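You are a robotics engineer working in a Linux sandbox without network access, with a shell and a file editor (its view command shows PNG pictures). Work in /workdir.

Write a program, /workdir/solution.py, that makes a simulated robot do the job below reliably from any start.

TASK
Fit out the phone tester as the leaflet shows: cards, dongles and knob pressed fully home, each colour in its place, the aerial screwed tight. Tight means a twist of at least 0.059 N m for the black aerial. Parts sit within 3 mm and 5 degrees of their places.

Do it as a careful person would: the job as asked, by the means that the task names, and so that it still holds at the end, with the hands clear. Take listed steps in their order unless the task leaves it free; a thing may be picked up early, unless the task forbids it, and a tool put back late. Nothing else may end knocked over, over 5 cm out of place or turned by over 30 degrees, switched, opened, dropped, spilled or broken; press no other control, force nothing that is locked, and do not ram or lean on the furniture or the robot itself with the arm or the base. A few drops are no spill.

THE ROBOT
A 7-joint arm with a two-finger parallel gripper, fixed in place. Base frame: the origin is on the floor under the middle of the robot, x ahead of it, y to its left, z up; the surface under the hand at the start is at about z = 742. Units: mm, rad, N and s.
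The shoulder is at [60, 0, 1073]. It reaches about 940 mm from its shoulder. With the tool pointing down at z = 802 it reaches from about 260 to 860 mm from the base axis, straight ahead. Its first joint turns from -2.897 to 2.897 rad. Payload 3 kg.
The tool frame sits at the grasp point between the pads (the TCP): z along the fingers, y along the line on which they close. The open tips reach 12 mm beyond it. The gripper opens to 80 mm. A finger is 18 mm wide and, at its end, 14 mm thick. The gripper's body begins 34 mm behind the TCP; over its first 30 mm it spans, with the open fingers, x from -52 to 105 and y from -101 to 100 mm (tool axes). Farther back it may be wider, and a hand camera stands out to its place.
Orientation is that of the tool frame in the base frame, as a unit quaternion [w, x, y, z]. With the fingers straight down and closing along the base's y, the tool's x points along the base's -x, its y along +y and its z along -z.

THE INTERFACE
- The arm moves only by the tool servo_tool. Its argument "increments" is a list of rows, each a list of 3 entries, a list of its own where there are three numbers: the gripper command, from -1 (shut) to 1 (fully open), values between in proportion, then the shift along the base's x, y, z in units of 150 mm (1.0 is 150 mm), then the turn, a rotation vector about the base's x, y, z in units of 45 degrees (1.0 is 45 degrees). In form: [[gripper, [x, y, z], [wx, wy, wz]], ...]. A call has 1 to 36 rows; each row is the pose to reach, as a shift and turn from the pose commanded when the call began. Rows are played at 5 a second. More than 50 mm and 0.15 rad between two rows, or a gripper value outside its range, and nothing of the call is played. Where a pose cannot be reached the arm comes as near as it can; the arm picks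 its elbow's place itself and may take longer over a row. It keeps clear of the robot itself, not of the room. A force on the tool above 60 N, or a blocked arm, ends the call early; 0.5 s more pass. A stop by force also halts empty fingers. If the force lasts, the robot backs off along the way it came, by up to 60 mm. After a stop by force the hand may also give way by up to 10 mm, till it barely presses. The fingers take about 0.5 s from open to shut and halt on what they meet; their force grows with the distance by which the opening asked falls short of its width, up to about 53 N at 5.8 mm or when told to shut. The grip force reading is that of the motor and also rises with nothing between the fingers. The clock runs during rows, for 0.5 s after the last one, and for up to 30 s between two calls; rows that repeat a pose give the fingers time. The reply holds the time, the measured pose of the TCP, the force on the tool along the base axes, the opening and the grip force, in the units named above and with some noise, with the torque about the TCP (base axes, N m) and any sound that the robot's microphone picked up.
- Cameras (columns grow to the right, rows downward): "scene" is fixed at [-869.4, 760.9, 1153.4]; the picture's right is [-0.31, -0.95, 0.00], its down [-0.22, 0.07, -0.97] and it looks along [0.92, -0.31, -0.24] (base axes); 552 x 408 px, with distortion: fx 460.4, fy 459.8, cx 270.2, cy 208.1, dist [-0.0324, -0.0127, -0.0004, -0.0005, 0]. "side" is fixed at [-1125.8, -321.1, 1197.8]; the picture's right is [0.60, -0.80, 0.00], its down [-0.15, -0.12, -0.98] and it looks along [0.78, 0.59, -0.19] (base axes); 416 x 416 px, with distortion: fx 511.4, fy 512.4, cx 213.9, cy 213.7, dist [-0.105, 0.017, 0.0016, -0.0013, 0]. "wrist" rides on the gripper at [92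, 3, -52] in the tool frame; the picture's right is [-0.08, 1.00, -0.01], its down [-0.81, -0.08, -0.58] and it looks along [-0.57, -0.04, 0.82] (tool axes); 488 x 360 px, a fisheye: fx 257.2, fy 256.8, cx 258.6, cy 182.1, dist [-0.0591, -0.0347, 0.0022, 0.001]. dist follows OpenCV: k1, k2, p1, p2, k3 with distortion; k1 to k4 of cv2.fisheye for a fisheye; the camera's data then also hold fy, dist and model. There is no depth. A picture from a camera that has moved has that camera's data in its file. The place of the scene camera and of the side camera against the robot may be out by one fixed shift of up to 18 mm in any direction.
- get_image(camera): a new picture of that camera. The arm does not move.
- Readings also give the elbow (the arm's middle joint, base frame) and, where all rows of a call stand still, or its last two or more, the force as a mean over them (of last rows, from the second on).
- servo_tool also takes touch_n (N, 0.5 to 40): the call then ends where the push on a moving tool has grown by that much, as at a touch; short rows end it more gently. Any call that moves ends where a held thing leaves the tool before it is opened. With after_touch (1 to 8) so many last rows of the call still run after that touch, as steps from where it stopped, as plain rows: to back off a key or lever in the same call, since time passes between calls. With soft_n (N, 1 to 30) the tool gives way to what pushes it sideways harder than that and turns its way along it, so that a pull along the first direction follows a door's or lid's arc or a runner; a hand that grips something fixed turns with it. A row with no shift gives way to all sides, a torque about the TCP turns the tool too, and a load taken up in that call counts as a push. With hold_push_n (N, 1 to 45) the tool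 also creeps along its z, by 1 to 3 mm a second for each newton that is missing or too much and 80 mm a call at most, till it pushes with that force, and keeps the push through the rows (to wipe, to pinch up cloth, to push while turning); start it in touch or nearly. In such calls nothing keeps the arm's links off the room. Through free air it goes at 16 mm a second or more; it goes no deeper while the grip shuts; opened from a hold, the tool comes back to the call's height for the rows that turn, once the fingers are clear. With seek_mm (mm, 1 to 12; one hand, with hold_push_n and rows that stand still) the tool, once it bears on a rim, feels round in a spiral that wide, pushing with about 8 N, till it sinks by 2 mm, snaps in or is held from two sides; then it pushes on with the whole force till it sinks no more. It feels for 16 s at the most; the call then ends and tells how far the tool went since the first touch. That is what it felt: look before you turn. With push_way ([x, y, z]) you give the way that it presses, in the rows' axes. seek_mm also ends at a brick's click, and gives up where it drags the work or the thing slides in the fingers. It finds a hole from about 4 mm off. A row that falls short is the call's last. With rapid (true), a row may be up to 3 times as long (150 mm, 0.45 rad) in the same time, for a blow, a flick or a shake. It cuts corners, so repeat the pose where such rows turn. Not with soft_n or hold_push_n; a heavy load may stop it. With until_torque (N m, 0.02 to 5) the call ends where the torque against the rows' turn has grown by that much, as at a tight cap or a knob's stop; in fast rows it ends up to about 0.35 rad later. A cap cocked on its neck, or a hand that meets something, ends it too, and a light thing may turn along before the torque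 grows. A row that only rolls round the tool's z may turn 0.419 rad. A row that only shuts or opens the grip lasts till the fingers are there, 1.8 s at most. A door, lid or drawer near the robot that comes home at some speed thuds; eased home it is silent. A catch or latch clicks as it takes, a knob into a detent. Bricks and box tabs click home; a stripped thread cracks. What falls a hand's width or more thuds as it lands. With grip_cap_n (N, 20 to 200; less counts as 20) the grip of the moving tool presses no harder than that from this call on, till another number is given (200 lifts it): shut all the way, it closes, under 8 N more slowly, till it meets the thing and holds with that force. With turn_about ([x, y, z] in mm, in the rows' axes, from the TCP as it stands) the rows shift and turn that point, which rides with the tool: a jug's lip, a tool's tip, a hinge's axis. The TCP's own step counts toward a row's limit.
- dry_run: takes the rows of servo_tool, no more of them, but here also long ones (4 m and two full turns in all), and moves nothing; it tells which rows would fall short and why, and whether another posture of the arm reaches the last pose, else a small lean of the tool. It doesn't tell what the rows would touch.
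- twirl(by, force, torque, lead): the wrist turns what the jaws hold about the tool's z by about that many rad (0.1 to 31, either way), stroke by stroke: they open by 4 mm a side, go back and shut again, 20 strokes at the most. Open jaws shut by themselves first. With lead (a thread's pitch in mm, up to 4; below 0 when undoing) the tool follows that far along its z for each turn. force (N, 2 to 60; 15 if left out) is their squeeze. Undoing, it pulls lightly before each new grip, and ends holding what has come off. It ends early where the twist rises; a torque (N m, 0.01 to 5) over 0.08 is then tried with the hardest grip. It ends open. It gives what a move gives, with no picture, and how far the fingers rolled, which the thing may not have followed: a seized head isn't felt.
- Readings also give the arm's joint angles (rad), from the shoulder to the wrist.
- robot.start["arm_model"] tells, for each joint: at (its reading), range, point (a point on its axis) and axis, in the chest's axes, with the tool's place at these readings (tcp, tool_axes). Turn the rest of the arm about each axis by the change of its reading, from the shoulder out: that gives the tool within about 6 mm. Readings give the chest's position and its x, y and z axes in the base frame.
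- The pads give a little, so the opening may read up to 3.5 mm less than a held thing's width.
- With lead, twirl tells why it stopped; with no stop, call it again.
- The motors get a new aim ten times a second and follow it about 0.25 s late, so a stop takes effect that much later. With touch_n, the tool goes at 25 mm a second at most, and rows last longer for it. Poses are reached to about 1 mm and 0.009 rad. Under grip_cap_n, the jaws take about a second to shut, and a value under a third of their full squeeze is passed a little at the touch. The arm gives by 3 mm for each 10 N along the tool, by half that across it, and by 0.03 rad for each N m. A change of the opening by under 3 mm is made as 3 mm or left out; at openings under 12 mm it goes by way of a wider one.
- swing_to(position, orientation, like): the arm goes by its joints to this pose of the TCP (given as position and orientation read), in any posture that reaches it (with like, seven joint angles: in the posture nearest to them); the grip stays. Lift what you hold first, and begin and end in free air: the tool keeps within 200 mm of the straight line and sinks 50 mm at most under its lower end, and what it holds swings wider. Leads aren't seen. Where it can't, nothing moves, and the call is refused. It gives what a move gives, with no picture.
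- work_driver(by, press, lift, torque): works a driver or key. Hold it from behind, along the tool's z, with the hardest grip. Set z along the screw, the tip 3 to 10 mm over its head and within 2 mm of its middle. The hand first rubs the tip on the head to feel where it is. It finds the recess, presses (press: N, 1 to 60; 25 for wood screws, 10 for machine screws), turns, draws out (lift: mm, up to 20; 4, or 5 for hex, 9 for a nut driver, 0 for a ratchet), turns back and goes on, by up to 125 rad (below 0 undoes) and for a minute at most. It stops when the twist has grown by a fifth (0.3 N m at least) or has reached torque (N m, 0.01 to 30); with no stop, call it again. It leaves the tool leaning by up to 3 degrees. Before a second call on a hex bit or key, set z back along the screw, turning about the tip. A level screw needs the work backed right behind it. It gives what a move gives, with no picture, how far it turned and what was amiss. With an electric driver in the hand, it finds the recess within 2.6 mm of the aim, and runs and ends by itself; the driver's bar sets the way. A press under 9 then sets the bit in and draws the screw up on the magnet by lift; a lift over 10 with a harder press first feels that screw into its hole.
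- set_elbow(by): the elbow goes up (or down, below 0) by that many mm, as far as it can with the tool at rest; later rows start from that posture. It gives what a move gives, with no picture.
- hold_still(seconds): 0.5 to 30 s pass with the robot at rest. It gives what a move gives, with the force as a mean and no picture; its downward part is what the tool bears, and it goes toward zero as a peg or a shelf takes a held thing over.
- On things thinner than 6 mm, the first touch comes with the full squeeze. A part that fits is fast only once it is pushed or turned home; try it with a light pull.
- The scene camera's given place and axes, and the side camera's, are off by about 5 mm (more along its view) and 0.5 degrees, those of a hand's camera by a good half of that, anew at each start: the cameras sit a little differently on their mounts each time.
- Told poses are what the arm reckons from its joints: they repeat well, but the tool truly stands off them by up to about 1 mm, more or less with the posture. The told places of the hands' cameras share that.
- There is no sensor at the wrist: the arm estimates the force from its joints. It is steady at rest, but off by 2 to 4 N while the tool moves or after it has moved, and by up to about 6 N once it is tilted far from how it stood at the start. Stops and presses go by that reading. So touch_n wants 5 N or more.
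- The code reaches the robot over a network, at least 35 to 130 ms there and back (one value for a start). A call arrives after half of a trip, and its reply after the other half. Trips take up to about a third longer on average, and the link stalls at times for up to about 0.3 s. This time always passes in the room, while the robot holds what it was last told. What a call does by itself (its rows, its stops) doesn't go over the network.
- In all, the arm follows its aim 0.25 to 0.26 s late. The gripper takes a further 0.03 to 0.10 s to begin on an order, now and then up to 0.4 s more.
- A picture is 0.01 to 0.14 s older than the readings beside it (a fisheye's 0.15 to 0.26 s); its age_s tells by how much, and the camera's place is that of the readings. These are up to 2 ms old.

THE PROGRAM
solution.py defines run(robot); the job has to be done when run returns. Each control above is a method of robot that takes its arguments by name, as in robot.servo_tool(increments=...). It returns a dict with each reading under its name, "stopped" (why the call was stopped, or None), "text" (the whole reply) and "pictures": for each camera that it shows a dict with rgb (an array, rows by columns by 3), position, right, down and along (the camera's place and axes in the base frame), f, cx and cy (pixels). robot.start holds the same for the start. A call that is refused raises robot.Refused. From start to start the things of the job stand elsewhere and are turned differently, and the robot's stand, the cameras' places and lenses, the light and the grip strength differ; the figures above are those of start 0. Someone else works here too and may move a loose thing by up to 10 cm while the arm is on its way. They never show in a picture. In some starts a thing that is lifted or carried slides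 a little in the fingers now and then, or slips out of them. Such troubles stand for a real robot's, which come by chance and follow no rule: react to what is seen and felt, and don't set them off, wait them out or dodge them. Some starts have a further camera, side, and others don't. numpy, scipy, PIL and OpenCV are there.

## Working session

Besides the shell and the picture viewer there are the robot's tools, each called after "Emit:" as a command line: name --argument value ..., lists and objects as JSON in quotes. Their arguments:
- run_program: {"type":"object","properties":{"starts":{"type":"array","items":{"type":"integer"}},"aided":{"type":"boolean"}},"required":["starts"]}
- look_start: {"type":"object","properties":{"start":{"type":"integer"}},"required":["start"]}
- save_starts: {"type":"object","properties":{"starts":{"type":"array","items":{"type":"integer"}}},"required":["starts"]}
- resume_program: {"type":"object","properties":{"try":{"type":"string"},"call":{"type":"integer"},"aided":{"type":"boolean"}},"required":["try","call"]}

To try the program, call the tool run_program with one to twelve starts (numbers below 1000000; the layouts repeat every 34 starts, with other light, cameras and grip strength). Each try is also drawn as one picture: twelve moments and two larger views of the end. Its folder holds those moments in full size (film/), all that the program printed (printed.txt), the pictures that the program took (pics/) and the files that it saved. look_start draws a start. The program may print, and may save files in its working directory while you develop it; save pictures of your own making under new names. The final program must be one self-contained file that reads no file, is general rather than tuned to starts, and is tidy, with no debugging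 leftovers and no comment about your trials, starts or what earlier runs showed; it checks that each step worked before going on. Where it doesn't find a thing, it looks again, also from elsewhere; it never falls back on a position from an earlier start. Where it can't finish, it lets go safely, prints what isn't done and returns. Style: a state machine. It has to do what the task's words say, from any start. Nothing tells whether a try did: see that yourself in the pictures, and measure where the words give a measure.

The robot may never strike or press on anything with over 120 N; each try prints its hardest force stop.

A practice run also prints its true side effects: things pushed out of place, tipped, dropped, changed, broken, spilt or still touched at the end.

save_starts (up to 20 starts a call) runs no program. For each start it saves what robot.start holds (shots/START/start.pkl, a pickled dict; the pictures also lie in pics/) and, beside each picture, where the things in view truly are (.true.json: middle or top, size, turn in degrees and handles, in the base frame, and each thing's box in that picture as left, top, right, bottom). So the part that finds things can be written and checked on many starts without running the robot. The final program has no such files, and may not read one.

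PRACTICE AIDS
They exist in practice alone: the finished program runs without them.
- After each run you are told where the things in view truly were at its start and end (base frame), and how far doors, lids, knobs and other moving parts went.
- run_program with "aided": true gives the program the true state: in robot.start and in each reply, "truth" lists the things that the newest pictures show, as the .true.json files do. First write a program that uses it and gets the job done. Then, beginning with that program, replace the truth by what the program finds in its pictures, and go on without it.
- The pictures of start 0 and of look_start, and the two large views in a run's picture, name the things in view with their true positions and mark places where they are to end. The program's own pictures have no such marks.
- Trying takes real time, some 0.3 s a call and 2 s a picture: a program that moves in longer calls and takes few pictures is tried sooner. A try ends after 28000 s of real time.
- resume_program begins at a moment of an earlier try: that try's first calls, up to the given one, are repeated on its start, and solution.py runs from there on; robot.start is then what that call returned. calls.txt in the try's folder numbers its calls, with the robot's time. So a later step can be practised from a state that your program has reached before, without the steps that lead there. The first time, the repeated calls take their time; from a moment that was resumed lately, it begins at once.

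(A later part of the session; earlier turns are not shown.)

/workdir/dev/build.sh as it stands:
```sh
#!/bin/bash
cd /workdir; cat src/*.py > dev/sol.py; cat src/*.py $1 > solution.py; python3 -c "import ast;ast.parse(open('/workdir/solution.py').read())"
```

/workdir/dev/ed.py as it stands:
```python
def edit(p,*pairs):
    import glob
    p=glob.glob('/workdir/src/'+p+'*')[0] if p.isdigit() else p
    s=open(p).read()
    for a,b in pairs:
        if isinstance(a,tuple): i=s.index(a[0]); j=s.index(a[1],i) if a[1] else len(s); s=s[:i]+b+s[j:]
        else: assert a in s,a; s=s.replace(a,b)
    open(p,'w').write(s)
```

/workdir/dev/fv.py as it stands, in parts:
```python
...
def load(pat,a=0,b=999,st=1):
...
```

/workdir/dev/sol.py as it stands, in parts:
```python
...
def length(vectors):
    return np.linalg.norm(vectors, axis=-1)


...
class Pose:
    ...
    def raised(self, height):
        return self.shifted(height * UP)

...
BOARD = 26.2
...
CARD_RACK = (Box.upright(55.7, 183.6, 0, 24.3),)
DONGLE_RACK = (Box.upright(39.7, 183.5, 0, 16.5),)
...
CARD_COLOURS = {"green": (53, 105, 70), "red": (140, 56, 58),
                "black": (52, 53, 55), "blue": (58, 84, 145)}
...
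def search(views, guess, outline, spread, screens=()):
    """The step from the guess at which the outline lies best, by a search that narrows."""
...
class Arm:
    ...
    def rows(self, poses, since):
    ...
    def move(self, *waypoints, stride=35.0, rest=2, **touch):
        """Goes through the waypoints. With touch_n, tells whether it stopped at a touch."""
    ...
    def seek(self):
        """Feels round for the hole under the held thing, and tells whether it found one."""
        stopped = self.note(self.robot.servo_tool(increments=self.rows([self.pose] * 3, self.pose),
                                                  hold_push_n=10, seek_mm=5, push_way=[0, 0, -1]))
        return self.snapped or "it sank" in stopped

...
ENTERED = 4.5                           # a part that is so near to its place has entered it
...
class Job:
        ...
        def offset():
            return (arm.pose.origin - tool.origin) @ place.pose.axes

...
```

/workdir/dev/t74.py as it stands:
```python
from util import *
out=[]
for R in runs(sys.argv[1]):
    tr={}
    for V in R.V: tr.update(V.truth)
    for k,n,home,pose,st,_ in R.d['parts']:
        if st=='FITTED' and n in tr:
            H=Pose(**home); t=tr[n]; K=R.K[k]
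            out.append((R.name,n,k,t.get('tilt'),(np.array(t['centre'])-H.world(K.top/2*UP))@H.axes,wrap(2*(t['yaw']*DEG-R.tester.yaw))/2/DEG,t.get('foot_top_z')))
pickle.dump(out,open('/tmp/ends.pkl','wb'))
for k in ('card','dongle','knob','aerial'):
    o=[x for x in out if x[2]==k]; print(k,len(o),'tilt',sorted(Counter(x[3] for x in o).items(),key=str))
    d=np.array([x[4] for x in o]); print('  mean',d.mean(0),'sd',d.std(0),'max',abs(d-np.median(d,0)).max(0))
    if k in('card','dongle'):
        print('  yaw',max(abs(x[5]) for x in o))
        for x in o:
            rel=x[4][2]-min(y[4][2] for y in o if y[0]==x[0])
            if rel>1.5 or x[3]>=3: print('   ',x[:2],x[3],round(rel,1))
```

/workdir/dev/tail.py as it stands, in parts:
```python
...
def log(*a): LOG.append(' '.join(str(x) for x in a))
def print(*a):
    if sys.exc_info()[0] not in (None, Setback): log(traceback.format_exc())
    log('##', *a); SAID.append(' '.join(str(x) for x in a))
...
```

```bash
cd /workdir/dev; cat > t75.py <<'E'
import pickle,re,numpy as np,sys
O=pickle.load(open('/tmp/ends.pkl','rb')); rows=[]
for run,n,k,tilt,d,yaw,_ in O:
    if k!=sys.argv[1]: continue
    L=[l for l in open(f'/workdir/runs/{run}/log.txt') if f' INSERT {n} ' in l and 'foot' in l]
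    ft=lambda l:np.array(re.search(r'foot\[([^\]]*)',l)[1].split(),float)
    F=lambda l:np.array(re.search(r' F \[([^\]]*)',l)[1].split(),float)
    sn=[i for i,l in enumerate(L) if 'snap' in l]
    if not sn: print(run,n,'nosnap'); continue
    i=sn[-1]; first=[l for l in L if 'changed by as much' in l]; sk=[l for l in L if 'seek' in l]
    rows.append((tilt,run,n,ft(first[-1]) if first else None,ft(sk[-1]) if sk else None,ft(L[i]),F(L[i-1])[2],'inseek' if 'seek' in L[i] else '',re.search(r' w (\S+)',L[i])[1]))
rows.sort(key=lambda r:-r[0])
for r in rows[:int(sys.argv[2])]: print(*r)
for t in range(5):
    a=np.array([abs(r[5]) for r in rows if r[0]==t])
    if len(a): print(t,len(a),a.mean(0).round(2),'seeked',np.mean([r[4] is not None for r in rows if r[0]==t]).round(2),'inseek',np.mean([r[7]!='' for r in rows if r[0]==t]).round(2))
E
python3 t75.py dongle 16; python3 t75.py card 10
```

```text
4 031_start73 yellow dongle [ 0.2 -0.3  7.5] [ 0.5 -1.4  2.4] [ 0.9 -1.  -0.8] 13.7  9.2
4 031_start75 orange dongle [-0.1 -0.2  6.6] [-0.1 -0.8  5.5] [ 0.6 -0.2  1.1] 31.6  16.8
4 032_start80 yellow dongle [-0.  0.  6.] [-0.1 -1.7  1.5] [ 0.1 -1.6  0.1] 9.3  9.2
4 032_start80 purple dongle [0.3 0.2 4.4] [-0.1 -1.  -0.3] [ 0.3 -0.8 -0.9] 8.1  9.2
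3 031_start74 yellow dongle [-0.3 -0.2  8.1] [-0.2 -2.8  4.7] [-0.2 -1.7 -0.7] 28.6  9.2
3 031_start74 white dongle [-0.2 -0.   7.6] [-0.2 -0.9  4.1] [-0.2 -0.5  0.4] 20.4  9.2
3 032_start79 orange dongle [0.1 0.5 5.3] [ 0.1 -1.4  3.1] [ 0.2 -1.2 -0.2] 13.1  8.8
3 032_start82 purple dongle [-0.3  0.2  5.9] [-0.1 -0.7  2.4] [-0.3 -0.5  0.5] 8.3  9.1
3 032_start83 purple dongle [0.7 0.7 8.2] [-1.  -0.4  3.3] [-0.7 -0.2 -0.1] 11.6  17.1
3 032_start84 yellow dongle [-0.2  0.2  7.2] [-0.4 -0.6  4.5] [-0.2 -0.   0.5] 24.4  8.7
3 032_start87 yellow dongle [-0.1 -0.1  5.4] [ 0.1 -0.  -0.7] [ 0.1 -0.  -0.7] 0.6 inseek 8.8
3 033_start97 white dongle [-0.   0.2  5.9] [ 0.1 -0.3  3.4] [ 0.2  0.1 -0.3] 16.9  8.8
2 031_start69 orange dongle [0.6 0.6 6.5] [0.4 0.3 3.5] [ 0.6  0.9 -0.6] 19.8  9.3
2 031_start70 yellow dongle [ 0.1 -0.1  6.5] [0.5 0.4 2.7] [0.3 0.5 0.4] 14.3  8.5
2 031_start71 white dongle [0.2 0.4 7.1] [-0.2  0.  -0.4] [-0.2  0.  -0.4] 1.9 inseek 8.4
2 031_start73 orange dongle [0.5 0.  7.1] [ 0.5 -0.7  3.6] [ 0.8 -0.2 -0.6] 16.9  9.2
0 32 [0.28 0.37 0.75] seeked 0.81 inseek 0.66
1 58 [0.32 0.54 0.69] seeked 1.0 inseek 0.22
2 37 [0.42 0.41 0.88] seeked 1.0 inseek 0.05
3 8 [0.26 0.52 0.43] seeked 1.0 inseek 0.12
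4 4 [0.48 0.9  0.72] seeked 1.0 inseek 0.0
3 033_start92 green card [-0.1  0.6  6.6] [2.5 3.  1.3] [ 2.1  2.7 -0.2] 16.2  7.1
3 033_start97 red card [0.2 0.5 6.4] [ 1.8 -0.7  1.6] [ 1.7 -0.4  1.1] 11.9  6.8
2 031_start69 black card [0.2 0.  6.8] [1.1 1.3 5.1] [0.8 1.  0.6] 19.8  7.4
2 031_start72 blue card [-0.2 -0.5 11.6] [-1.   0.5  8.9] [-0.9  0.8  6.1] 12.1  5.8
2 031_start75 red card [0.4 0.3 6.4] [ 0.9 -0.7  1.7] [ 0.7 -0.4  0.6] 9.6  5.8
2 031_start75 green card [0.2 1.  5.9] [1.1 0.3 2.5] [0.7 0.3 0.6] 13.0  5.8
2 032_start80 red card [-0.3  0.7  6. ] [-0.5 -0.   5.1] [-0.3  0.3  0.3] 19.6  6.5
2 032_start80 green card [-0.4  0.3  7.2] [ 1.1 -0.5  5.1] [ 0.8 -0.1  0.7] 24.1  6.5
2 032_start85 blue card [-0.9  0.3  8.2] [-0.7 -0.7  5.9] [-0.7 -0.4  0.9] 25.4  5.3
2 032_start85 red card [-0.6  0.5  8. ] [-0.4 -0.6  5.8] [-0.3 -0.2  0.9] 28.4  5.3
0 83 [0.21 0.38 0.36] seeked 0.77 inseek 0.73
1 36 [0.42 0.55 0.43] seeked 0.92 inseek 0.42
2 19 [0.62 0.46 0.94] seeked 1.0 inseek 0.11
3 2 [1.9  1.55 0.65] seeked 1.0 inseek 0.0
```

```bash
cd /workdir/dev && python3 - <<'E'
from ed import edit
edit('70',
('''        arm.move(tool.raised(-4), stride=1.5, touch_n=6)
        if place.depth and not arm.snapped and offset()[2] > (2 if push_fit else ENTERED):
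            if not arm.seek() and np.abs(offset()).max() > ENTERED:
''','''        arm.move(tool.raised(-4), stride=1.5, touch_n=8 if push_fit else 6)
        if place.depth and not arm.snapped and offset()[2] > part.kind.entered:
            if not arm.seek() and length(offset()) > part.kind.entered:
'''),
('np.hypot(along, across) > ENTERED and','np.hypot(along, across) > 4.5 and'),
('ENTERED = 4.5                           # a part that is so near to its place has entered it\n',''))
edit('20',
('''    inset: float = 0.0 ''','''    entered: float       # so near to a place, it no longer stands on the rim
    inset: float = 0.0 '''),
('home=BOARD + 1, rack=CARD_RACK, palette=CARD_COLOURS)','home=BOARD + 1, entered=6.5,\n            rack=CARD_RACK, palette=CARD_COLOURS)'),
('home=BOARD + 1, rack=DONGLE_RACK,\n              palette','home=BOARD + 1, entered=7.5,\n              rack=DONGLE_RACK, palette'),
('home=BOARD + 4.5, inset','home=BOARD + 4.5, entered=6, inset'),
('home=BOARD + 6)','home=BOARD + 6, entered=4.5)'))
E
cd .. && dev/build.sh dev/tail.py
```

```text
(no output)
```

Emit:
run_program --starts '[73,74,75,80,84,85,92,96,97,83]' --aided true

```text
start 73: the program ran to its end; ended at 567 s after 287 calls; force stops 0; side effects: none; picture: runs/034_start73/film.png
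truly, at the start (base frame, mm): green test card middle [239.0, 549.0, 760.0], turned 78.0 degrees; red test card middle [219.0, 458.0, 760.0], turned 78.0 degrees; black test card middle [248.0, 595.0, 760.0], turned -102.0 degrees; blue test card middle [229.0, 504.0, 760.0], turned 78.0 degrees; yellow dongle middle [591.0, 427.0, 762.0], turned 78.0 degrees; orange dongle middle [601.0, 472.0, 762.0], turned 78.0 degrees; white dongle middle [581.0, 381.0, 762.0], turned 78.0 degrees; purple dongle middle [610.0, 518.0, 762.0], turned 78.0 degrees; black aerial middle [429.0, 362.0, 775.0], turned -12.0 degrees; silver knob middle [362.0, 350.0, 739.0], turned 92.0 degrees
truly, at the end (base frame, mm): green test card middle [354.0, 553.0, 783.0], turned -12.0 degrees; red test card middle [390.0, 545.0, 783.0], turned -12.0 degrees; black test card middle [426.0, 538.0, 784.0], turned -12.0 degrees; blue test card middle [462.0, 530.0, 784.0], turned -12.0 degrees; yellow dongle middle [341.0, 489.0, 783.0], turned -12.0 degrees; orange dongle middle [377.0, 482.0, 783.0], turned -12.0 degrees; white dongle middle [412.0, 474.0, 783.0], turned -12.0 degrees; purple dongle middle [448.0, 466.0, 783.0], turned -12.0 degrees; black aerial middle [505.0, 527.0, 803.0], turned 72.0 degrees; silver knob middle [491.0, 461.0, 770.0], turned -178.0 degrees; tester leaflet middle [515.0, 781.0, 863.0], turned -5.0 degrees; duster middle [762.0, 415.0, 752.0], its own corners [[797.0, 418.0, 731.0], [752.0, 502.0, 732.0], [802.0, 478.0, 752.0], [768.0, 310.0, 731.0]], 19% lying open
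0 setbacks;  ['The tester is fitted out.']

start 74: the program ran to its end; ended at 642 s after 309 calls; force stops 0; side effects: none; picture: runs/034_start74/film.png
truly, at the start (base frame, mm): green test card middle [26.0, 646.0, 774.0], turned -87.0 degrees; red test card middle [28.0, 599.0, 774.0], turned 93.0 degrees; black test card middle [24.0, 692.0, 774.0], turned 93.0 degrees; blue test card middle [22.0, 740.0, 774.0], turned 93.0 degrees; yellow dongle middle [396.0, 662.0, 777.0], turned 93.0 degrees; orange dongle middle [394.0, 709.0, 777.0], turned 93.0 degrees; white dongle middle [398.0, 615.0, 777.0], turned 93.0 degrees; purple dongle middle [392.0, 756.0, 777.0], turned 93.0 degrees; black aerial middle [252.0, 568.0, 790.0], turned 4.0 degrees; silver knob middle [377.0, 568.0, 753.0], turned 106.0 degrees
truly, at the end (base frame, mm): green test card middle [135.0, 725.0, 798.0], turned 3.0 degrees; red test card middle [172.0, 726.0, 798.0], turned 3.0 degrees; black test card middle [209.0, 728.0, 798.0], turned 3.0 degrees; blue test card middle [245.0, 730.0, 798.0], turned 3.0 degrees; yellow dongle middle [138.0, 661.0, 798.0], turned 3.0 degrees; orange dongle middle [175.0, 661.0, 798.0], turned 2.0 degrees; white dongle middle [212.0, 662.0, 798.0], turned 3.0 degrees; purple dongle middle [248.0, 665.0, 798.0], turned -177.0 degrees; black aerial middle [288.0, 738.0, 818.0], turned -6.0 degrees; silver knob middle [291.0, 671.0, 784.0], turned -162.0 degrees; tester leaflet middle [230.0, 950.0, 870.0], turned 18.0 degrees; duster middle [565.0, 694.0, 766.0], its own corners [[597.0, 706.0, 746.0], [533.0, 776.0, 747.0], [587.0, 766.0, 766.0], [597.0, 594.0, 746.0]], 19% lying open
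0 setbacks;  ['The tester is fitted out.']

start 75: the program ran to its end; ended at 618 s after 336 calls; force stops 0; side effects: none; picture: runs/034_start75/film.png
truly, at the start (base frame, mm): green test card middle [183.0, 633.0, 773.0], turned 94.0 degrees; red test card middle [180.0, 677.0, 773.0], turned -86.0 degrees; black test card middle [190.0, 544.0, 773.0], turned 94.0 degrees; blue test card middle [187.0, 589.0, 773.0], turned 94.0 degrees; yellow dongle middle [559.0, 571.0, 776.0], turned -86.0 degrees; orange dongle middle [552.0, 660.0, 776.0], turned 94.0 degrees; white dongle middle [556.0, 615.0, 776.0], turned -86.0 degrees; purple dongle middle [549.0, 705.0, 776.0], turned 94.0 degrees; black aerial middle [418.0, 507.0, 788.0], turned 4.0 degrees
truly, at the end (base frame, mm): green test card middle [297.0, 669.0, 796.0], turned 4.0 degrees; red test card middle [332.0, 671.0, 797.0], turned 4.0 degrees; black test card middle [367.0, 673.0, 797.0], turned 4.0 degrees; blue test card middle [402.0, 676.0, 796.0], turned 4.0 degrees; yellow dongle middle [302.0, 606.0, 796.0], turned 4.0 degrees; orange dongle middle [335.0, 608.0, 796.0], turned -176.0 degrees; white dongle middle [372.0, 611.0, 797.0], turned -176.0 degrees; purple dongle middle [406.0, 614.0, 796.0], turned -176.0 degrees; black aerial middle [442.0, 685.0, 815.0], turned -98.0 degrees; silver knob middle [447.0, 621.0, 783.0], turned 91.0 degrees; tester leaflet middle [356.0, 930.0, 888.0], turned -11.0 degrees; duster middle [724.0, 651.0, 767.0], its own corners [[756.0, 664.0, 746.0], [690.0, 732.0, 747.0], [744.0, 723.0, 767.0], [758.0, 552.0, 746.0]], 19% lying open
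0 setbacks;  ['The tester is fitted out.']

start 80: the program ran to its end; ended at 597 s after 313 calls; force stops 0; side effects: none; picture: runs/034_start80/film.png
truly, at the start (base frame, mm): green test card middle [533.0, -73.0, 763.0], turned 15.0 degrees; red test card middle [623.0, -50.0, 763.0], turned 15.0 degrees; black test card middle [668.0, -38.0, 763.0], turned -165.0 degrees; blue test card middle [579.0, -61.0, 763.0], turned 15.0 degrees; yellow dongle middle [718.0, -407.0, 765.0], turned 15.0 degrees; orange dongle middle [763.0, -395.0, 765.0], turned 15.0 degrees; white dongle middle [627.0, -431.0, 765.0], turned 15.0 degrees; purple dongle middle [673.0, -419.0, 765.0], turned 15.0 degrees; black aerial middle [542.0, -304.0, 778.0], turned -75.0 degrees; silver knob middle [756.0, -356.0, 742.0], turned -103.0 degrees
truly, at the end (base frame, mm): green test card middle [679.0, -151.0, 786.0], turned -75.0 degrees; red test card middle [688.0, -187.0, 786.0], turned -75.0 degrees; black test card middle [697.0, -222.0, 787.0], turned -75.0 degrees; blue test card middle [707.0, -257.0, 786.0], turned -75.0 degrees; yellow dongle middle [616.0, -168.0, 786.0], turned 105.0 degrees; orange dongle middle [625.0, -203.0, 786.0], turned 104.0 degrees; white dongle middle [635.0, -239.0, 786.0], turned 105.0 degrees; purple dongle middle [644.0, -274.0, 786.0], turned 104.0 degrees; black aerial middle [723.0, -298.0, 806.0], turned -7.0 degrees; silver knob middle [658.0, -315.0, 773.0], turned 60.0 degrees; tester leaflet middle [914.0, -186.0, 862.0], turned -96.0 degrees; duster middle [740.0, -578.0, 755.0], its own corners [[758.0, -607.0, 735.0], [813.0, -529.0, 735.0], [814.0, -584.0, 755.0], [648.0, -630.0, 735.0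]], 19% lying open
0 setbacks;  ['The tester is fitted out.']

start 84: the program ran to its end; ended at 558 s after 287 calls; force stops 0; side effects: none; picture: runs/034_start84/film.png
truly, at the start (base frame, mm): green test card middle [459.0, 507.0, 765.0], turned 53.0 degrees; red test card middle [405.0, 436.0, 765.0], turned 53.0 degrees; black test card middle [486.0, 543.0, 765.0], turned -127.0 degrees; blue test card middle [433.0, 472.0, 765.0], turned 53.0 degrees; yellow dongle middle [728.0, 249.0, 768.0], turned 53.0 degrees; purple dongle middle [755.0, 285.0, 768.0], turned -127.0 degrees; white dongle middle [782.0, 321.0, 768.0], turned 53.0 degrees; orange dongle middle [701.0, 213.0, 768.0], turned -127.0 degrees; black aerial middle [553.0, 258.0, 780.0], turned -37.0 degrees; silver knob middle [516.0, 238.0, 745.0], turned 62.0 degrees
truly, at the end (base frame, mm): green test card middle [568.0, 460.0, 788.0], turned -37.0 degrees; red test card middle [596.0, 438.0, 789.0], turned -37.0 degrees; black test card middle [624.0, 417.0, 788.0], turned -37.0 degrees; blue test card middle [652.0, 396.0, 788.0], turned -37.0 degrees; yellow dongle middle [531.0, 410.0, 787.0], turned -37.0 degrees; purple dongle middle [559.0, 388.0, 787.0], turned 143.0 degrees; white dongle middle [587.0, 367.0, 787.0], turned -37.0 degrees; orange dongle middle [615.0, 346.0, 787.0], turned 143.0 degrees; black aerial middle [688.0, 376.0, 807.0], turned 51.0 degrees; silver knob middle [650.0, 324.0, 775.0], turned 18.0 degrees; tester leaflet middle [797.0, 596.0, 880.0], turned -55.0 degrees; duster middle [878.0, 165.0, 759.0], its own corners [[910.0, 154.0, 738.0], [906.0, 248.0, 739.0], [940.0, 206.0, 759.0], [838.0, 68.0, 738.0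]], 19% lying open
0 setbacks;  ['The tester is fitted out.']

start 85: the program ran to its end; ended at 679 s after 339 calls; force stops 0; side effects: none; picture: runs/034_start85/film.png
truly, at the start (base frame, mm): green test card middle [64.0, 557.0, 769.0], turned -88.0 degrees; red test card middle [61.0, 643.0, 769.0], turned 92.0 degrees; black test card middle [65.0, 513.0, 769.0], turned -88.0 degrees; blue test card middle [62.0, 600.0, 769.0], turned -88.0 degrees; yellow dongle middle [434.0, 567.0, 772.0], turned 92.0 degrees; purple dongle middle [431.0, 654.0, 772.0], turned 92.0 degrees; white dongle middle [435.0, 524.0, 772.0], turned 92.0 degrees; orange dongle middle [432.0, 611.0, 772.0], turned 92.0 degrees; black aerial middle [284.0, 461.0, 784.0], turned 5.0 degrees; silver knob middle [429.0, 453.0, 750.0], turned 67.0 degrees; tester leaflet middle [250.0, 874.0, 883.0], turned -17.0 degrees
truly, at the end (base frame, mm): green test card middle [180.0, 630.0, 792.0], turned 2.0 degrees; red test card middle [214.0, 631.0, 792.0], turned 2.0 degrees; black test card middle [248.0, 632.0, 791.0], turned 2.0 degrees; blue test card middle [282.0, 633.0, 791.0], turned 2.0 degrees; yellow dongle middle [181.0, 570.0, 791.0], turned 2.0 degrees; purple dongle middle [216.0, 571.0, 791.0], turned -178.0 degrees; white dongle middle [250.0, 572.0, 791.0], turned 1.0 degrees; orange dongle middle [284.0, 572.0, 791.0], turned 2.0 degrees; black aerial middle [321.0, 640.0, 810.0], turned 23.0 degrees; silver knob middle [323.0, 577.0, 778.0], turned 142.0 degrees; tester leaflet middle [250.0, 874.0, 883.0], turned -17.0 degrees; duster middle [603.0, 595.0, 763.0], its own corners [[636.0, 607.0, 743.0], [573.0, 677.0, 744.0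], [626.0, 666.0, 763.0], [633.0, 494.0, 743.0]], 19% lying open
0 setbacks;  ['The tester is fitted out.']

start 92: the program ran to its end; ended at 599 s after 318 calls; force stops 0; side effects: none; picture: runs/034_start92/film.png
truly, at the start (base frame, mm): green test card middle [55.0, 566.0, 771.0], turned -86.0 degrees; red test card middle [49.0, 660.0, 771.0], turned 94.0 degrees; black test card middle [58.0, 517.0, 771.0], turned -86.0 degrees; blue test card middle [52.0, 612.0, 771.0], turned -86.0 degrees; yellow dongle middle [424.0, 588.0, 774.0], turned 94.0 degrees; purple dongle middle [418.0, 683.0, 774.0], turned 94.0 degrees; white dongle middle [421.0, 636.0, 774.0], turned -86.0 degrees; orange dongle middle [427.0, 541.0, 774.0], turned -86.0 degrees; black aerial middle [282.0, 474.0, 787.0], turned -2.0 degrees; silver knob middle [287.0, 531.0, 750.0], turned 27.0 degrees
truly, at the end (base frame, mm): green test card middle [162.0, 647.0, 796.0], turned 4.0 degrees; red test card middle [199.0, 649.0, 796.0], turned 4.0 degrees; black test card middle [236.0, 652.0, 795.0], turned 4.0 degrees; blue test card middle [273.0, 654.0, 795.0], turned 4.0 degrees; yellow dongle middle [166.0, 581.0, 795.0], turned 3.0 degrees; purple dongle middle [203.0, 583.0, 795.0], turned 3.0 degrees; white dongle middle [240.0, 586.0, 795.0], turned -176.0 degrees; orange dongle middle [277.0, 588.0, 795.0], turned -177.0 degrees; black aerial middle [316.0, 663.0, 815.0], turned -133.0 degrees; silver knob middle [320.0, 595.0, 781.0], turned 72.0 degrees; tester leaflet middle [182.0, 872.0, 865.0], turned -4.0 degrees; duster middle [593.0, 624.0, 763.0], its own corners [[625.0, 636.0, 743.0], [560.0, 705.0, 743.0], [613.0, 696.0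, 763.0], [626.0, 524.0, 743.0]], 19% lying open
0 setbacks;  ['The tester is fitted out.']

start 96: the program ran to its end; ended at 644 s after 318 calls; force stops 0; side effects: none; picture: runs/034_start96/film.png
truly, at the start (base frame, mm): green test card middle [29.0, 586.0, 772.0], turned -84.0 degrees; red test card middle [34.0, 542.0, 772.0], turned 96.0 degrees; black test card middle [20.0, 672.0, 772.0], turned -84.0 degrees; blue test card middle [25.0, 629.0, 772.0], turned -84.0 degrees; yellow dongle middle [397.0, 625.0, 775.0], turned 96.0 degrees; orange dongle middle [392.0, 669.0, 775.0], turned 96.0 degrees; white dongle middle [402.0, 581.0, 775.0], turned 96.0 degrees; purple dongle middle [388.0, 713.0, 775.0], turned 96.0 degrees; black aerial middle [266.0, 503.0, 787.0], turned 6.0 degrees; silver knob middle [334.0, 750.0, 752.0], turned -126.0 degrees
truly, at the end (base frame, mm): green test card middle [139.0, 668.0, 795.0], turned 6.0 degrees; red test card middle [173.0, 672.0, 794.0], turned 6.0 degrees; black test card middle [207.0, 675.0, 794.0], turned 6.0 degrees; blue test card middle [242.0, 679.0, 794.0], turned 6.0 degrees; yellow dongle middle [145.0, 607.0, 794.0], turned 6.0 degrees; orange dongle middle [179.0, 611.0, 794.0], turned 7.0 degrees; white dongle middle [213.0, 615.0, 794.0], turned 6.0 degrees; purple dongle middle [248.0, 618.0, 794.0], turned 6.0 degrees; black aerial middle [281.0, 689.0, 813.0], turned -69.0 degrees; silver knob middle [287.0, 626.0, 781.0], turned -65.0 degrees; tester leaflet middle [232.0, 943.0, 876.0], turned -9.0 degrees; duster middle [564.0, 666.0, 766.0], its own corners [[596.0, 680.0, 745.0], [527.0, 746.0, 746.0], [581.0, 739.0, 766.0], [602.0, 568.0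, 745.0]], 19% lying open
0 setbacks;  ['The tester is fitted out.']

start 97: the program ran to its end; ended at 592 s after 305 calls; force stops 0; side effects: none; picture: runs/034_start97/film.png
truly, at the start (base frame, mm): green test card middle [131.0, 679.0, 761.0], turned 90.0 degrees; red test card middle [131.0, 634.0, 761.0], turned -90.0 degrees; black test card middle [132.0, 587.0, 761.0], turned 90.0 degrees; blue test card middle [131.0, 724.0, 761.0], turned 90.0 degrees; yellow dongle middle [501.0, 635.0, 763.0], turned 90.0 degrees; purple dongle middle [501.0, 726.0, 763.0], turned 90.0 degrees; white dongle middle [502.0, 590.0, 763.0], turned 90.0 degrees; orange dongle middle [501.0, 681.0, 763.0], turned 90.0 degrees; black aerial middle [357.0, 537.0, 776.0], turned 0.0 degrees; silver knob middle [248.0, 549.0, 740.0], turned -45.0 degrees
truly, at the end (base frame, mm): green test card middle [246.0, 706.0, 784.0], turned 0.0 degrees; red test card middle [282.0, 706.0, 784.0], turned 0.0 degrees; black test card middle [317.0, 707.0, 783.0], turned 0.0 degrees; blue test card middle [353.0, 707.0, 784.0], turned 0.0 degrees; yellow dongle middle [247.0, 643.0, 783.0], turned 0.0 degrees; purple dongle middle [282.0, 644.0, 783.0], turned -180.0 degrees; white dongle middle [317.0, 644.0, 783.0], turned 0.0 degrees; orange dongle middle [353.0, 644.0, 783.0], turned -179.0 degrees; black aerial middle [394.0, 713.0, 803.0], turned 111.0 degrees; silver knob middle [394.0, 648.0, 770.0], turned 15.0 degrees; tester leaflet middle [377.0, 909.0, 875.0], turned 2.0 degrees; duster middle [672.0, 660.0, 754.0], its own corners [[704.0, 671.0, 733.0], [643.0, 743.0, 734.0], [696.0, 731.0, 754.0], [699.0, 559.0, 733.0]], 19%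 lying open
0 setbacks;  ['The tester is fitted out.']

start 83: the program ran to its end; ended at 582 s after 277 calls; force stops 0; side effects: none; picture: runs/034_start83/film.png
truly, at the start (base frame, mm): green test card middle [93.0, 630.0, 758.0], turned 98.0 degrees; red test card middle [106.0, 545.0, 758.0], turned 98.0 degrees; black test card middle [99.0, 588.0, 758.0], turned 98.0 degrees; blue test card middle [87.0, 674.0, 758.0], turned -82.0 degrees; yellow dongle middle [453.0, 727.0, 761.0], turned 98.0 degrees; orange dongle middle [459.0, 684.0, 761.0], turned 98.0 degrees; white dongle middle [472.0, 598.0, 761.0], turned 98.0 degrees; purple dongle middle [466.0, 641.0, 761.0], turned 98.0 degrees; black aerial middle [329.0, 517.0, 773.0], turned 13.0 degrees; silver knob middle [467.0, 518.0, 739.0], turned 20.0 degrees
truly, at the end (base frame, mm): green test card middle [206.0, 674.0, 780.0], turned 8.0 degrees; red test card middle [240.0, 679.0, 780.0], turned 8.0 degrees; black test card middle [273.0, 684.0, 780.0], turned 8.0 degrees; blue test card middle [307.0, 689.0, 780.0], turned 8.0 degrees; yellow dongle middle [215.0, 615.0, 780.0], turned 8.0 degrees; orange dongle middle [249.0, 619.0, 781.0], turned 8.0 degrees; white dongle middle [282.0, 624.0, 781.0], turned 8.0 degrees; purple dongle middle [316.0, 629.0, 780.0], turned 8.0 degrees; black aerial middle [346.0, 700.0, 799.0], turned -166.0 degrees; silver knob middle [355.0, 638.0, 768.0], turned 96.0 degrees; tester leaflet middle [196.0, 864.0, 856.0], turned 13.0 degrees; duster middle [631.0, 688.0, 753.0], its own corners [[662.0, 703.0, 732.0], [591.0, 766.0, 733.0], [646.0, 761.0, 753.0], [672.0, 591.0, 732.0]], 19% lying open
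0 setbacks;  ['The tester is fitted out.']
```

```bash
cd /workdir/dev; python3 story.py '034*' | tr '\n' ' '; python3 t74.py '034*'; python3 t75.py dongle 12; python3 t75.py card 6
```

```text
034_start73 034_start74 034_start75    orange d p12w18 slid @-41,-33,55t3 034_start80 034_start83 034_start84 034_start85 034_start92 034_start96 034_start97 card 40 tilt [(0, 26), (1, 5), (2, 8), (3, 1)]
  mean [0.19 0.23 0.75] sd [0.56 0.61 0.7 ] max [1.55 1.57 1.51]
  yaw 0.5545968016878107
    ('034_start96', 'green card') 3 1.0
dongle 40 tilt [(0, 31), (1, 5), (2, 3), (3, 1)]
  mean [0.33 0.16 0.32] sd [0.61 0.75 0.7 ] max [1.24 2.06 1.72]
  yaw 0.8380242819552026
    ('034_start75', 'orange dongle') 3 0.0
knob 10 tilt [(0, 10)]
  mean [-0.18  0.15  0.04] sd [0.81 0.59 0.61] max [1.34 1.37 1.45]
aerial 10 tilt [(0, 10)]
  mean [-0.23  0.21  1.04] sd [0.75 0.43 0.6 ] max [1.39 1.18 1.42]
034_start75 orange dongle nosnap
2 034_start74 yellow dongle [-0.1  0.3  8.2] [-0.3 -0.   4.9] [-0.1  0.1 -0.6] 16.6  9.2
2 034_start74 white dongle [-0.3 -0.3  8.6] [ 0.  -2.5  5.3] [-0.  -1.7 -0.2] 24.0  9.2
2 034_start85 orange dongle [0.4 1.  8.4] [-0.  -1.1  5.8] [-0.2 -0.8 -0.5] 38.2  8.4
1 034_start83 yellow dongle [ 0.1 -0.5  6.5] None [-0.1 -0.1 -0.6] 11.2  8.4
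1 034_start92 white dongle [-0.2  0.5  4.8] None [ 0.2  0.8 -0.7] 21.0  9.2
1 034_start92 orange dongle [-0.   0.1  6.9] None [-0.  -0.1  0.1] 12.3  9.2
1 034_start96 orange dongle [0.1 0.5 7.6] [ 0.3 -0.5  6.6] [ 0.1  0.3 -0.5] 19.7  8.6
1 034_start97 purple dongle [0.4 0.8 7.8] [0.5 0.8 5.6] [ 0.7  0.8 -0. ] 14.9  17.6
0 034_start73 yellow dongle [0.2 0.4 7.1] None [ 0.6 -0.  -0.5] 12.7  9.2
0 034_start73 orange dongle [ 0.5 -0.1  6.8] None [ 0.7  0.3 -1. ] 20.0  9.2
0 034_start73 white dongle [0.2 0.7 6.7] None [ 1.   0.8 -1.2] 16.7  9.2
0 034_start73 purple dongle [0.9 0.1 4.9] None [ 0.8  0.2 -0.7] 7.9  9.2
0 31 [0.32 0.51 0.73] seeked 0.1 inseek 0.03
1 5 [0.22 0.42 0.38] seeked 0.4 inseek 0.0
2 3 [0.1  0.87 0.43] seeked 1.0 inseek 0.0
3 034_start96 green card [0.5 0.5 7.6] [ 1.6 -1.4  6.7] [1.6 0.5 0.2] 29.7  5.8
2 034_start73 black card [ 0.3  0.8 14.7] None [ 0.3  0.8 14.7] 2.7  5.9
2 034_start80 black card [0.1 0.4 6.5] [-0.9 -0.6  5.2] [-0.  -0.1  1. ] 23.5  6.5
2 034_start85 red card [-0.2  0.4  6.6] [-0.1 -0.9  5.9] [0.  0.2 0.9] 34.0  5.3
2 034_start92 red card [-0.3  0.6  7.3] [-1.6 -1.4  6. ] [-0.6 -0.2  1.3] 19.7  6.4
2 034_start92 green card [0.1 1.  6.7] [1.1 0.2 5.4] [0.6 0.7 0.7] 18.9  6.4
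0 26 [0.28 0.41 0.44] seeked 0.0 inseek 0.0
1 5 [0.18 0.6  0.52] seeked 0.6 inseek 0.0
2 8 [0.54 0.4  2.52] seeked 0.88 inseek 0.0
3 1 [1.6 0.5 0.2] seeked 1.0 inseek 0.0
```

```bash
cd /workdir; grep "black card" runs/034_start73/log.txt | tail -9 | cut -c1-300;  grep "orange dongle" runs/034_start75/log.txt | grep -v " FIND "| sed -E 's/q7.* el -?[0-9]+//' | tail -42 | cut -c1-260
```

```text
58 PICK black card servo  t 107.0 [-190.3   49.7   84.9] foot[-185.7   19.1   11.9] F [ 0.2 -0.6 -1.7] w 7.3 q7 1.26/1.48 el 55  
60 CARRY black card servo  t 110.9 [ -3.7  30.4 101.4] foot[ 0.3  0.1 28.4] F [ 0.6 -0.4 -0.7] w 5.9 q7 -0.43/-0.38 el 14  
61 CARRY black card get_i
62 INSERT black card servo touch_n t 112.7 [-3.6 30.8 92.4] foot[ 0.7  0.9 19.4] F [2.3 0.1 2.8] w 5.9 q7 -0.44/-0.38 el 14  
63 INSERT black card servo  t 113.9 [-3.7 30.8 89.9] foot[ 0.6  1.  16.9] F [2.8 2.7 3.4] w 5.9 q7 -0.44/-0.38 el 14  
64 INSERT black card servo  t 115.0 [-3.6 30.9 89.8] foot[ 0.5  1.  16.8] F [4.2 5.3 2.7] w 5.9 q7 -0.44/-0.39 el 14  
65 INSERT black card servo touch_n t 116.5 [-3.8 30.7 87.7] foot[ 0.3  0.8 14.7] F [ 1.1 -0.6  0.4] w 5.9 q7 -0.44/-0.39 el 13 stopped in row 5: the force on the tool changed by as much as was asked {'heard': 'snap'}
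66 INSERT black card servo  t 117.7 [-3.8 30.7 87.6]  F [ 1.2 -0.6 -0.5] w 18.8 q7 -0.44/-0.39 el 13  
67 INSERT black card servo  t 119.3 [ -3.7  31.1 122.7]  F [ 0.9  0.3 -1.6] w 18.8 q7 -0.43/-0.38 el 12  
151 PICK orange dongle servo  t 245.0 [-74.4 -33.1 103.8]  F [ 1.4 -0.3 -2.8] w 47.8   
153 PICK orange dongle servo  t 248.0 [180.    2.3  83.3]  F [ 3.1 -1.  -0.6] w 47.8   
154 PICK orange dongle get_i
155 PICK orange dongle servo  t 249.2 [180.    2.2  83.2]  F [ 2.9 -1.4 -0.9] w 29.8   
156 PICK orange dongle servo touch_n t 251.6 [180.3   2.2  48.8]  F [ 2.4 -0.7 -0. ] w 29.8   
157 PICK orange dongle servo  t 252.7 [180.6   2.2  47.8]  F [ 2.7 -1.1  1.6] w 29.8   
158 PICK orange dongle servo  t 253.8 [179.5   2.5  48.9]  F [ 3.5 -1.4  0.2] w 29.8   
159 PICK orange dongle servo  t 255.2 [179.7   2.7  48.8]  F [ 3.7 -0.8  0.9] w 17.3   
160 PICK orange dongle servo  t 256.9 [180.    1.6  82.9] foot[219.1  34.4  13.8] F [ 3.1 -0.8 -0.7] w 17.3   
162 CARRY orange dongle servo  t 260.7 [-39.4 -32.8  98.3] foot[-0.4  0.3 29.2] F [ 2.8 -0.6 -1. ] w 17.3   
163 CARRY orange dongle get_i
#> slid orange dongle [-1.7 -0.1 -4. ] [0. 0. 0.]
164 INSERT orange dongle servo touch_n t 262.6 [-38.1 -33.2  81.7] foot[ 1.2 -0.1 12.6] F [ 2.3 -0.8 -0.5] w 17.3   
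165 INSERT orange dongle servo touch_n t 265.2 [-38.1 -33.1  72.5] foot[1.2 0.2 3.4] F [ 1.9 -1.   1.5] w 16.8  stopped in row 10: the force on the tool changed by as much as was asked 
166 INSERT orange dongle servo hold_push_n,seek_mm,push_way t 272.3 [-37.9 -32.   71.3] foot[1.1 0.5 2.2] F [ 2.7 -1.   7.7] w 16.8  stopped in row 3: it sank and bears again, or is held from two sides {'the tool went since the first touch': [0.1, 1.0, -1.0]}
167 INSERT orange dongle servo touch_n t 273.4 [-37.8 -32.   71.3] foot[1.2 0.5 2.2] F [ 1.4 -3.   3.6] w 16.8   
168 INSERT orange dongle servo touch_n t 274.5 [-37.8 -32.   71.3] foot[1.1 0.5 2.2] F [ 0.4 -4.7  7.7] w 16.8   
169 INSERT orange dongle servo touch_n t 275.7 [-37.8 -32.1  71.3] foot[1.2 0.5 2.2] F [ 0.3 -3.9 10.9] w 16.8   
170 INSERT orange dongle servo touch_n t 276.8 [-37.8 -32.1  71.3] foot[1.2 0.5 2.2] F [-0.6 -5.4 14.9] w 16.8   
171 INSERT orange dongle servo touch_n t 278.0 [-37.8 -32.3  71. ] foot[1.3 0.4 1.9] F [ 1.3 -3.2 17.1] w 16.8   
172 INSERT orange dongle servo touch_n t 279.1 [-37.8 -32.3  70.6] foot[1.3 0.4 1.5] F [ 0.6 -4.4 21.2] w 16.8   
173 INSERT orange dongle servo touch_n t 280.2 [-37.4 -32.2  70.1] foot[1.6 0.5 1. ] F [ 1.1 -4.9 23.2] w 16.8   
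174 INSERT orange dongle servo touch_n t 281.4 [-37.5 -32.4  70.1] foot[1.7 0.5 1. ] F [ 1.9 -4.4 26.6] w 16.8   
175 INSERT orange dongle servo touch_n t 282.5 [-36.9 -32.1  68.7] foot[ 2.3  0.9 -0.4] F [ 2.4 -3.8 28. ] w 16.8   
176 INSERT orange dongle servo touch_n t 283.6 [-36.9 -32.2  68.6] foot[ 2.2  0.8 -0.5] F [ 1.1 -4.  31.9] w 16.8   
177 INSERT orange dongle servo touch_n t 284.8 [-36.8 -32.2  68.6] foot[ 2.2  0.7 -0.5] F [ 0.9 -4.1 34.2] w 16.8   
178 INSERT orange dongle servo touch_n t 285.9 [-36.8 -32.2  68.5] foot[ 2.2  0.7 -0.6] F [ 2.1 -4.7 37.5] w 16.8   
179 INSERT orange dongle servo touch_n t 287.1 [-36.7 -32.3  68.5] foot[ 2.2  0.7 -0.6] F [ 1.9 -3.4 40.9] w 16.8   
180 INSERT orange dongle servo touch_n t 288.2 [-36.6 -32.3  68.5] foot[ 2.3  0.7 -0.6] F [ 1.  -5.1 44.9] w 16.8   
181 INSERT orange dongle servo  t 290.3 [-36.6 -32.   68.4] foot[ 2.3  0.6 -0.7] F [ 3.9 -1.1  0.1] w 16.8   
182 INSERT orange dongle servo  t 291.3 [-36.7 -32.   68.4]  F [ 2.9 -1.2 -0.3] w 29.8   
183 INSERT orange dongle servo  t 292.8 [-36.4 -32.3 103.1]  F [ 1.6 -0.1 -1.2] w 29.8   
#> found orange dongle [-41.2 -33.8  55.7] tilt 3 true (array([ 1. , -1.2,  0. ]), 3) [1.62]
203 PRESS orange dongle servo  t 328.0 [-15.4 -22.5 158.2]  F [ 2.1 -1.1  0.5] w 0.0   
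205 PRESS orange dongle servo  t 329.8 [-39.  -33.7 106.9]  F [ 3.7 -0.8 -0.9] w 0.0   
206 PRESS orange dongle servo touch_n t 333.2 [-38.7 -32.4  90.9]  F [ 2.2 -1.3  0.5] w 0.0  stopped in row 14: the force on the tool changed by as much as was asked 
207 PRESS orange dongle servo touch_n t 334.3 [-39.  -32.6  90.8]  F [ 2.7 -2.4  2.8] w 0.0   
208 PRESS orange dongle servo touch_n t 335.5 [-39.2 -32.9  90.8]  F [ 3.3 -2.3  6.2] w 0.0   
209 PRESS orange dongle servo touch_n t 336.6 [-38.8 -32.8  88.8]  F [ 3.5 -2.1  8.3] w 0.0   
210 PRESS orange dongle servo touch_n t 337.8 [-38.9 -33.2  87.6]  F [ 3.2 -1.5  8.4] w 0.0   {'heard': 'snap'}
211 PRESS orange dongle servo  t 338.9 [-39.5 -33.9  87.5]  F [ 2.2 -0.7  0.4] w 0.0   
212 PRESS orange dongle servo  t 340.6 [-38.9 -33.5 120.4]  F [ 2.3 -1.1 -1.2] w 0.0   
```

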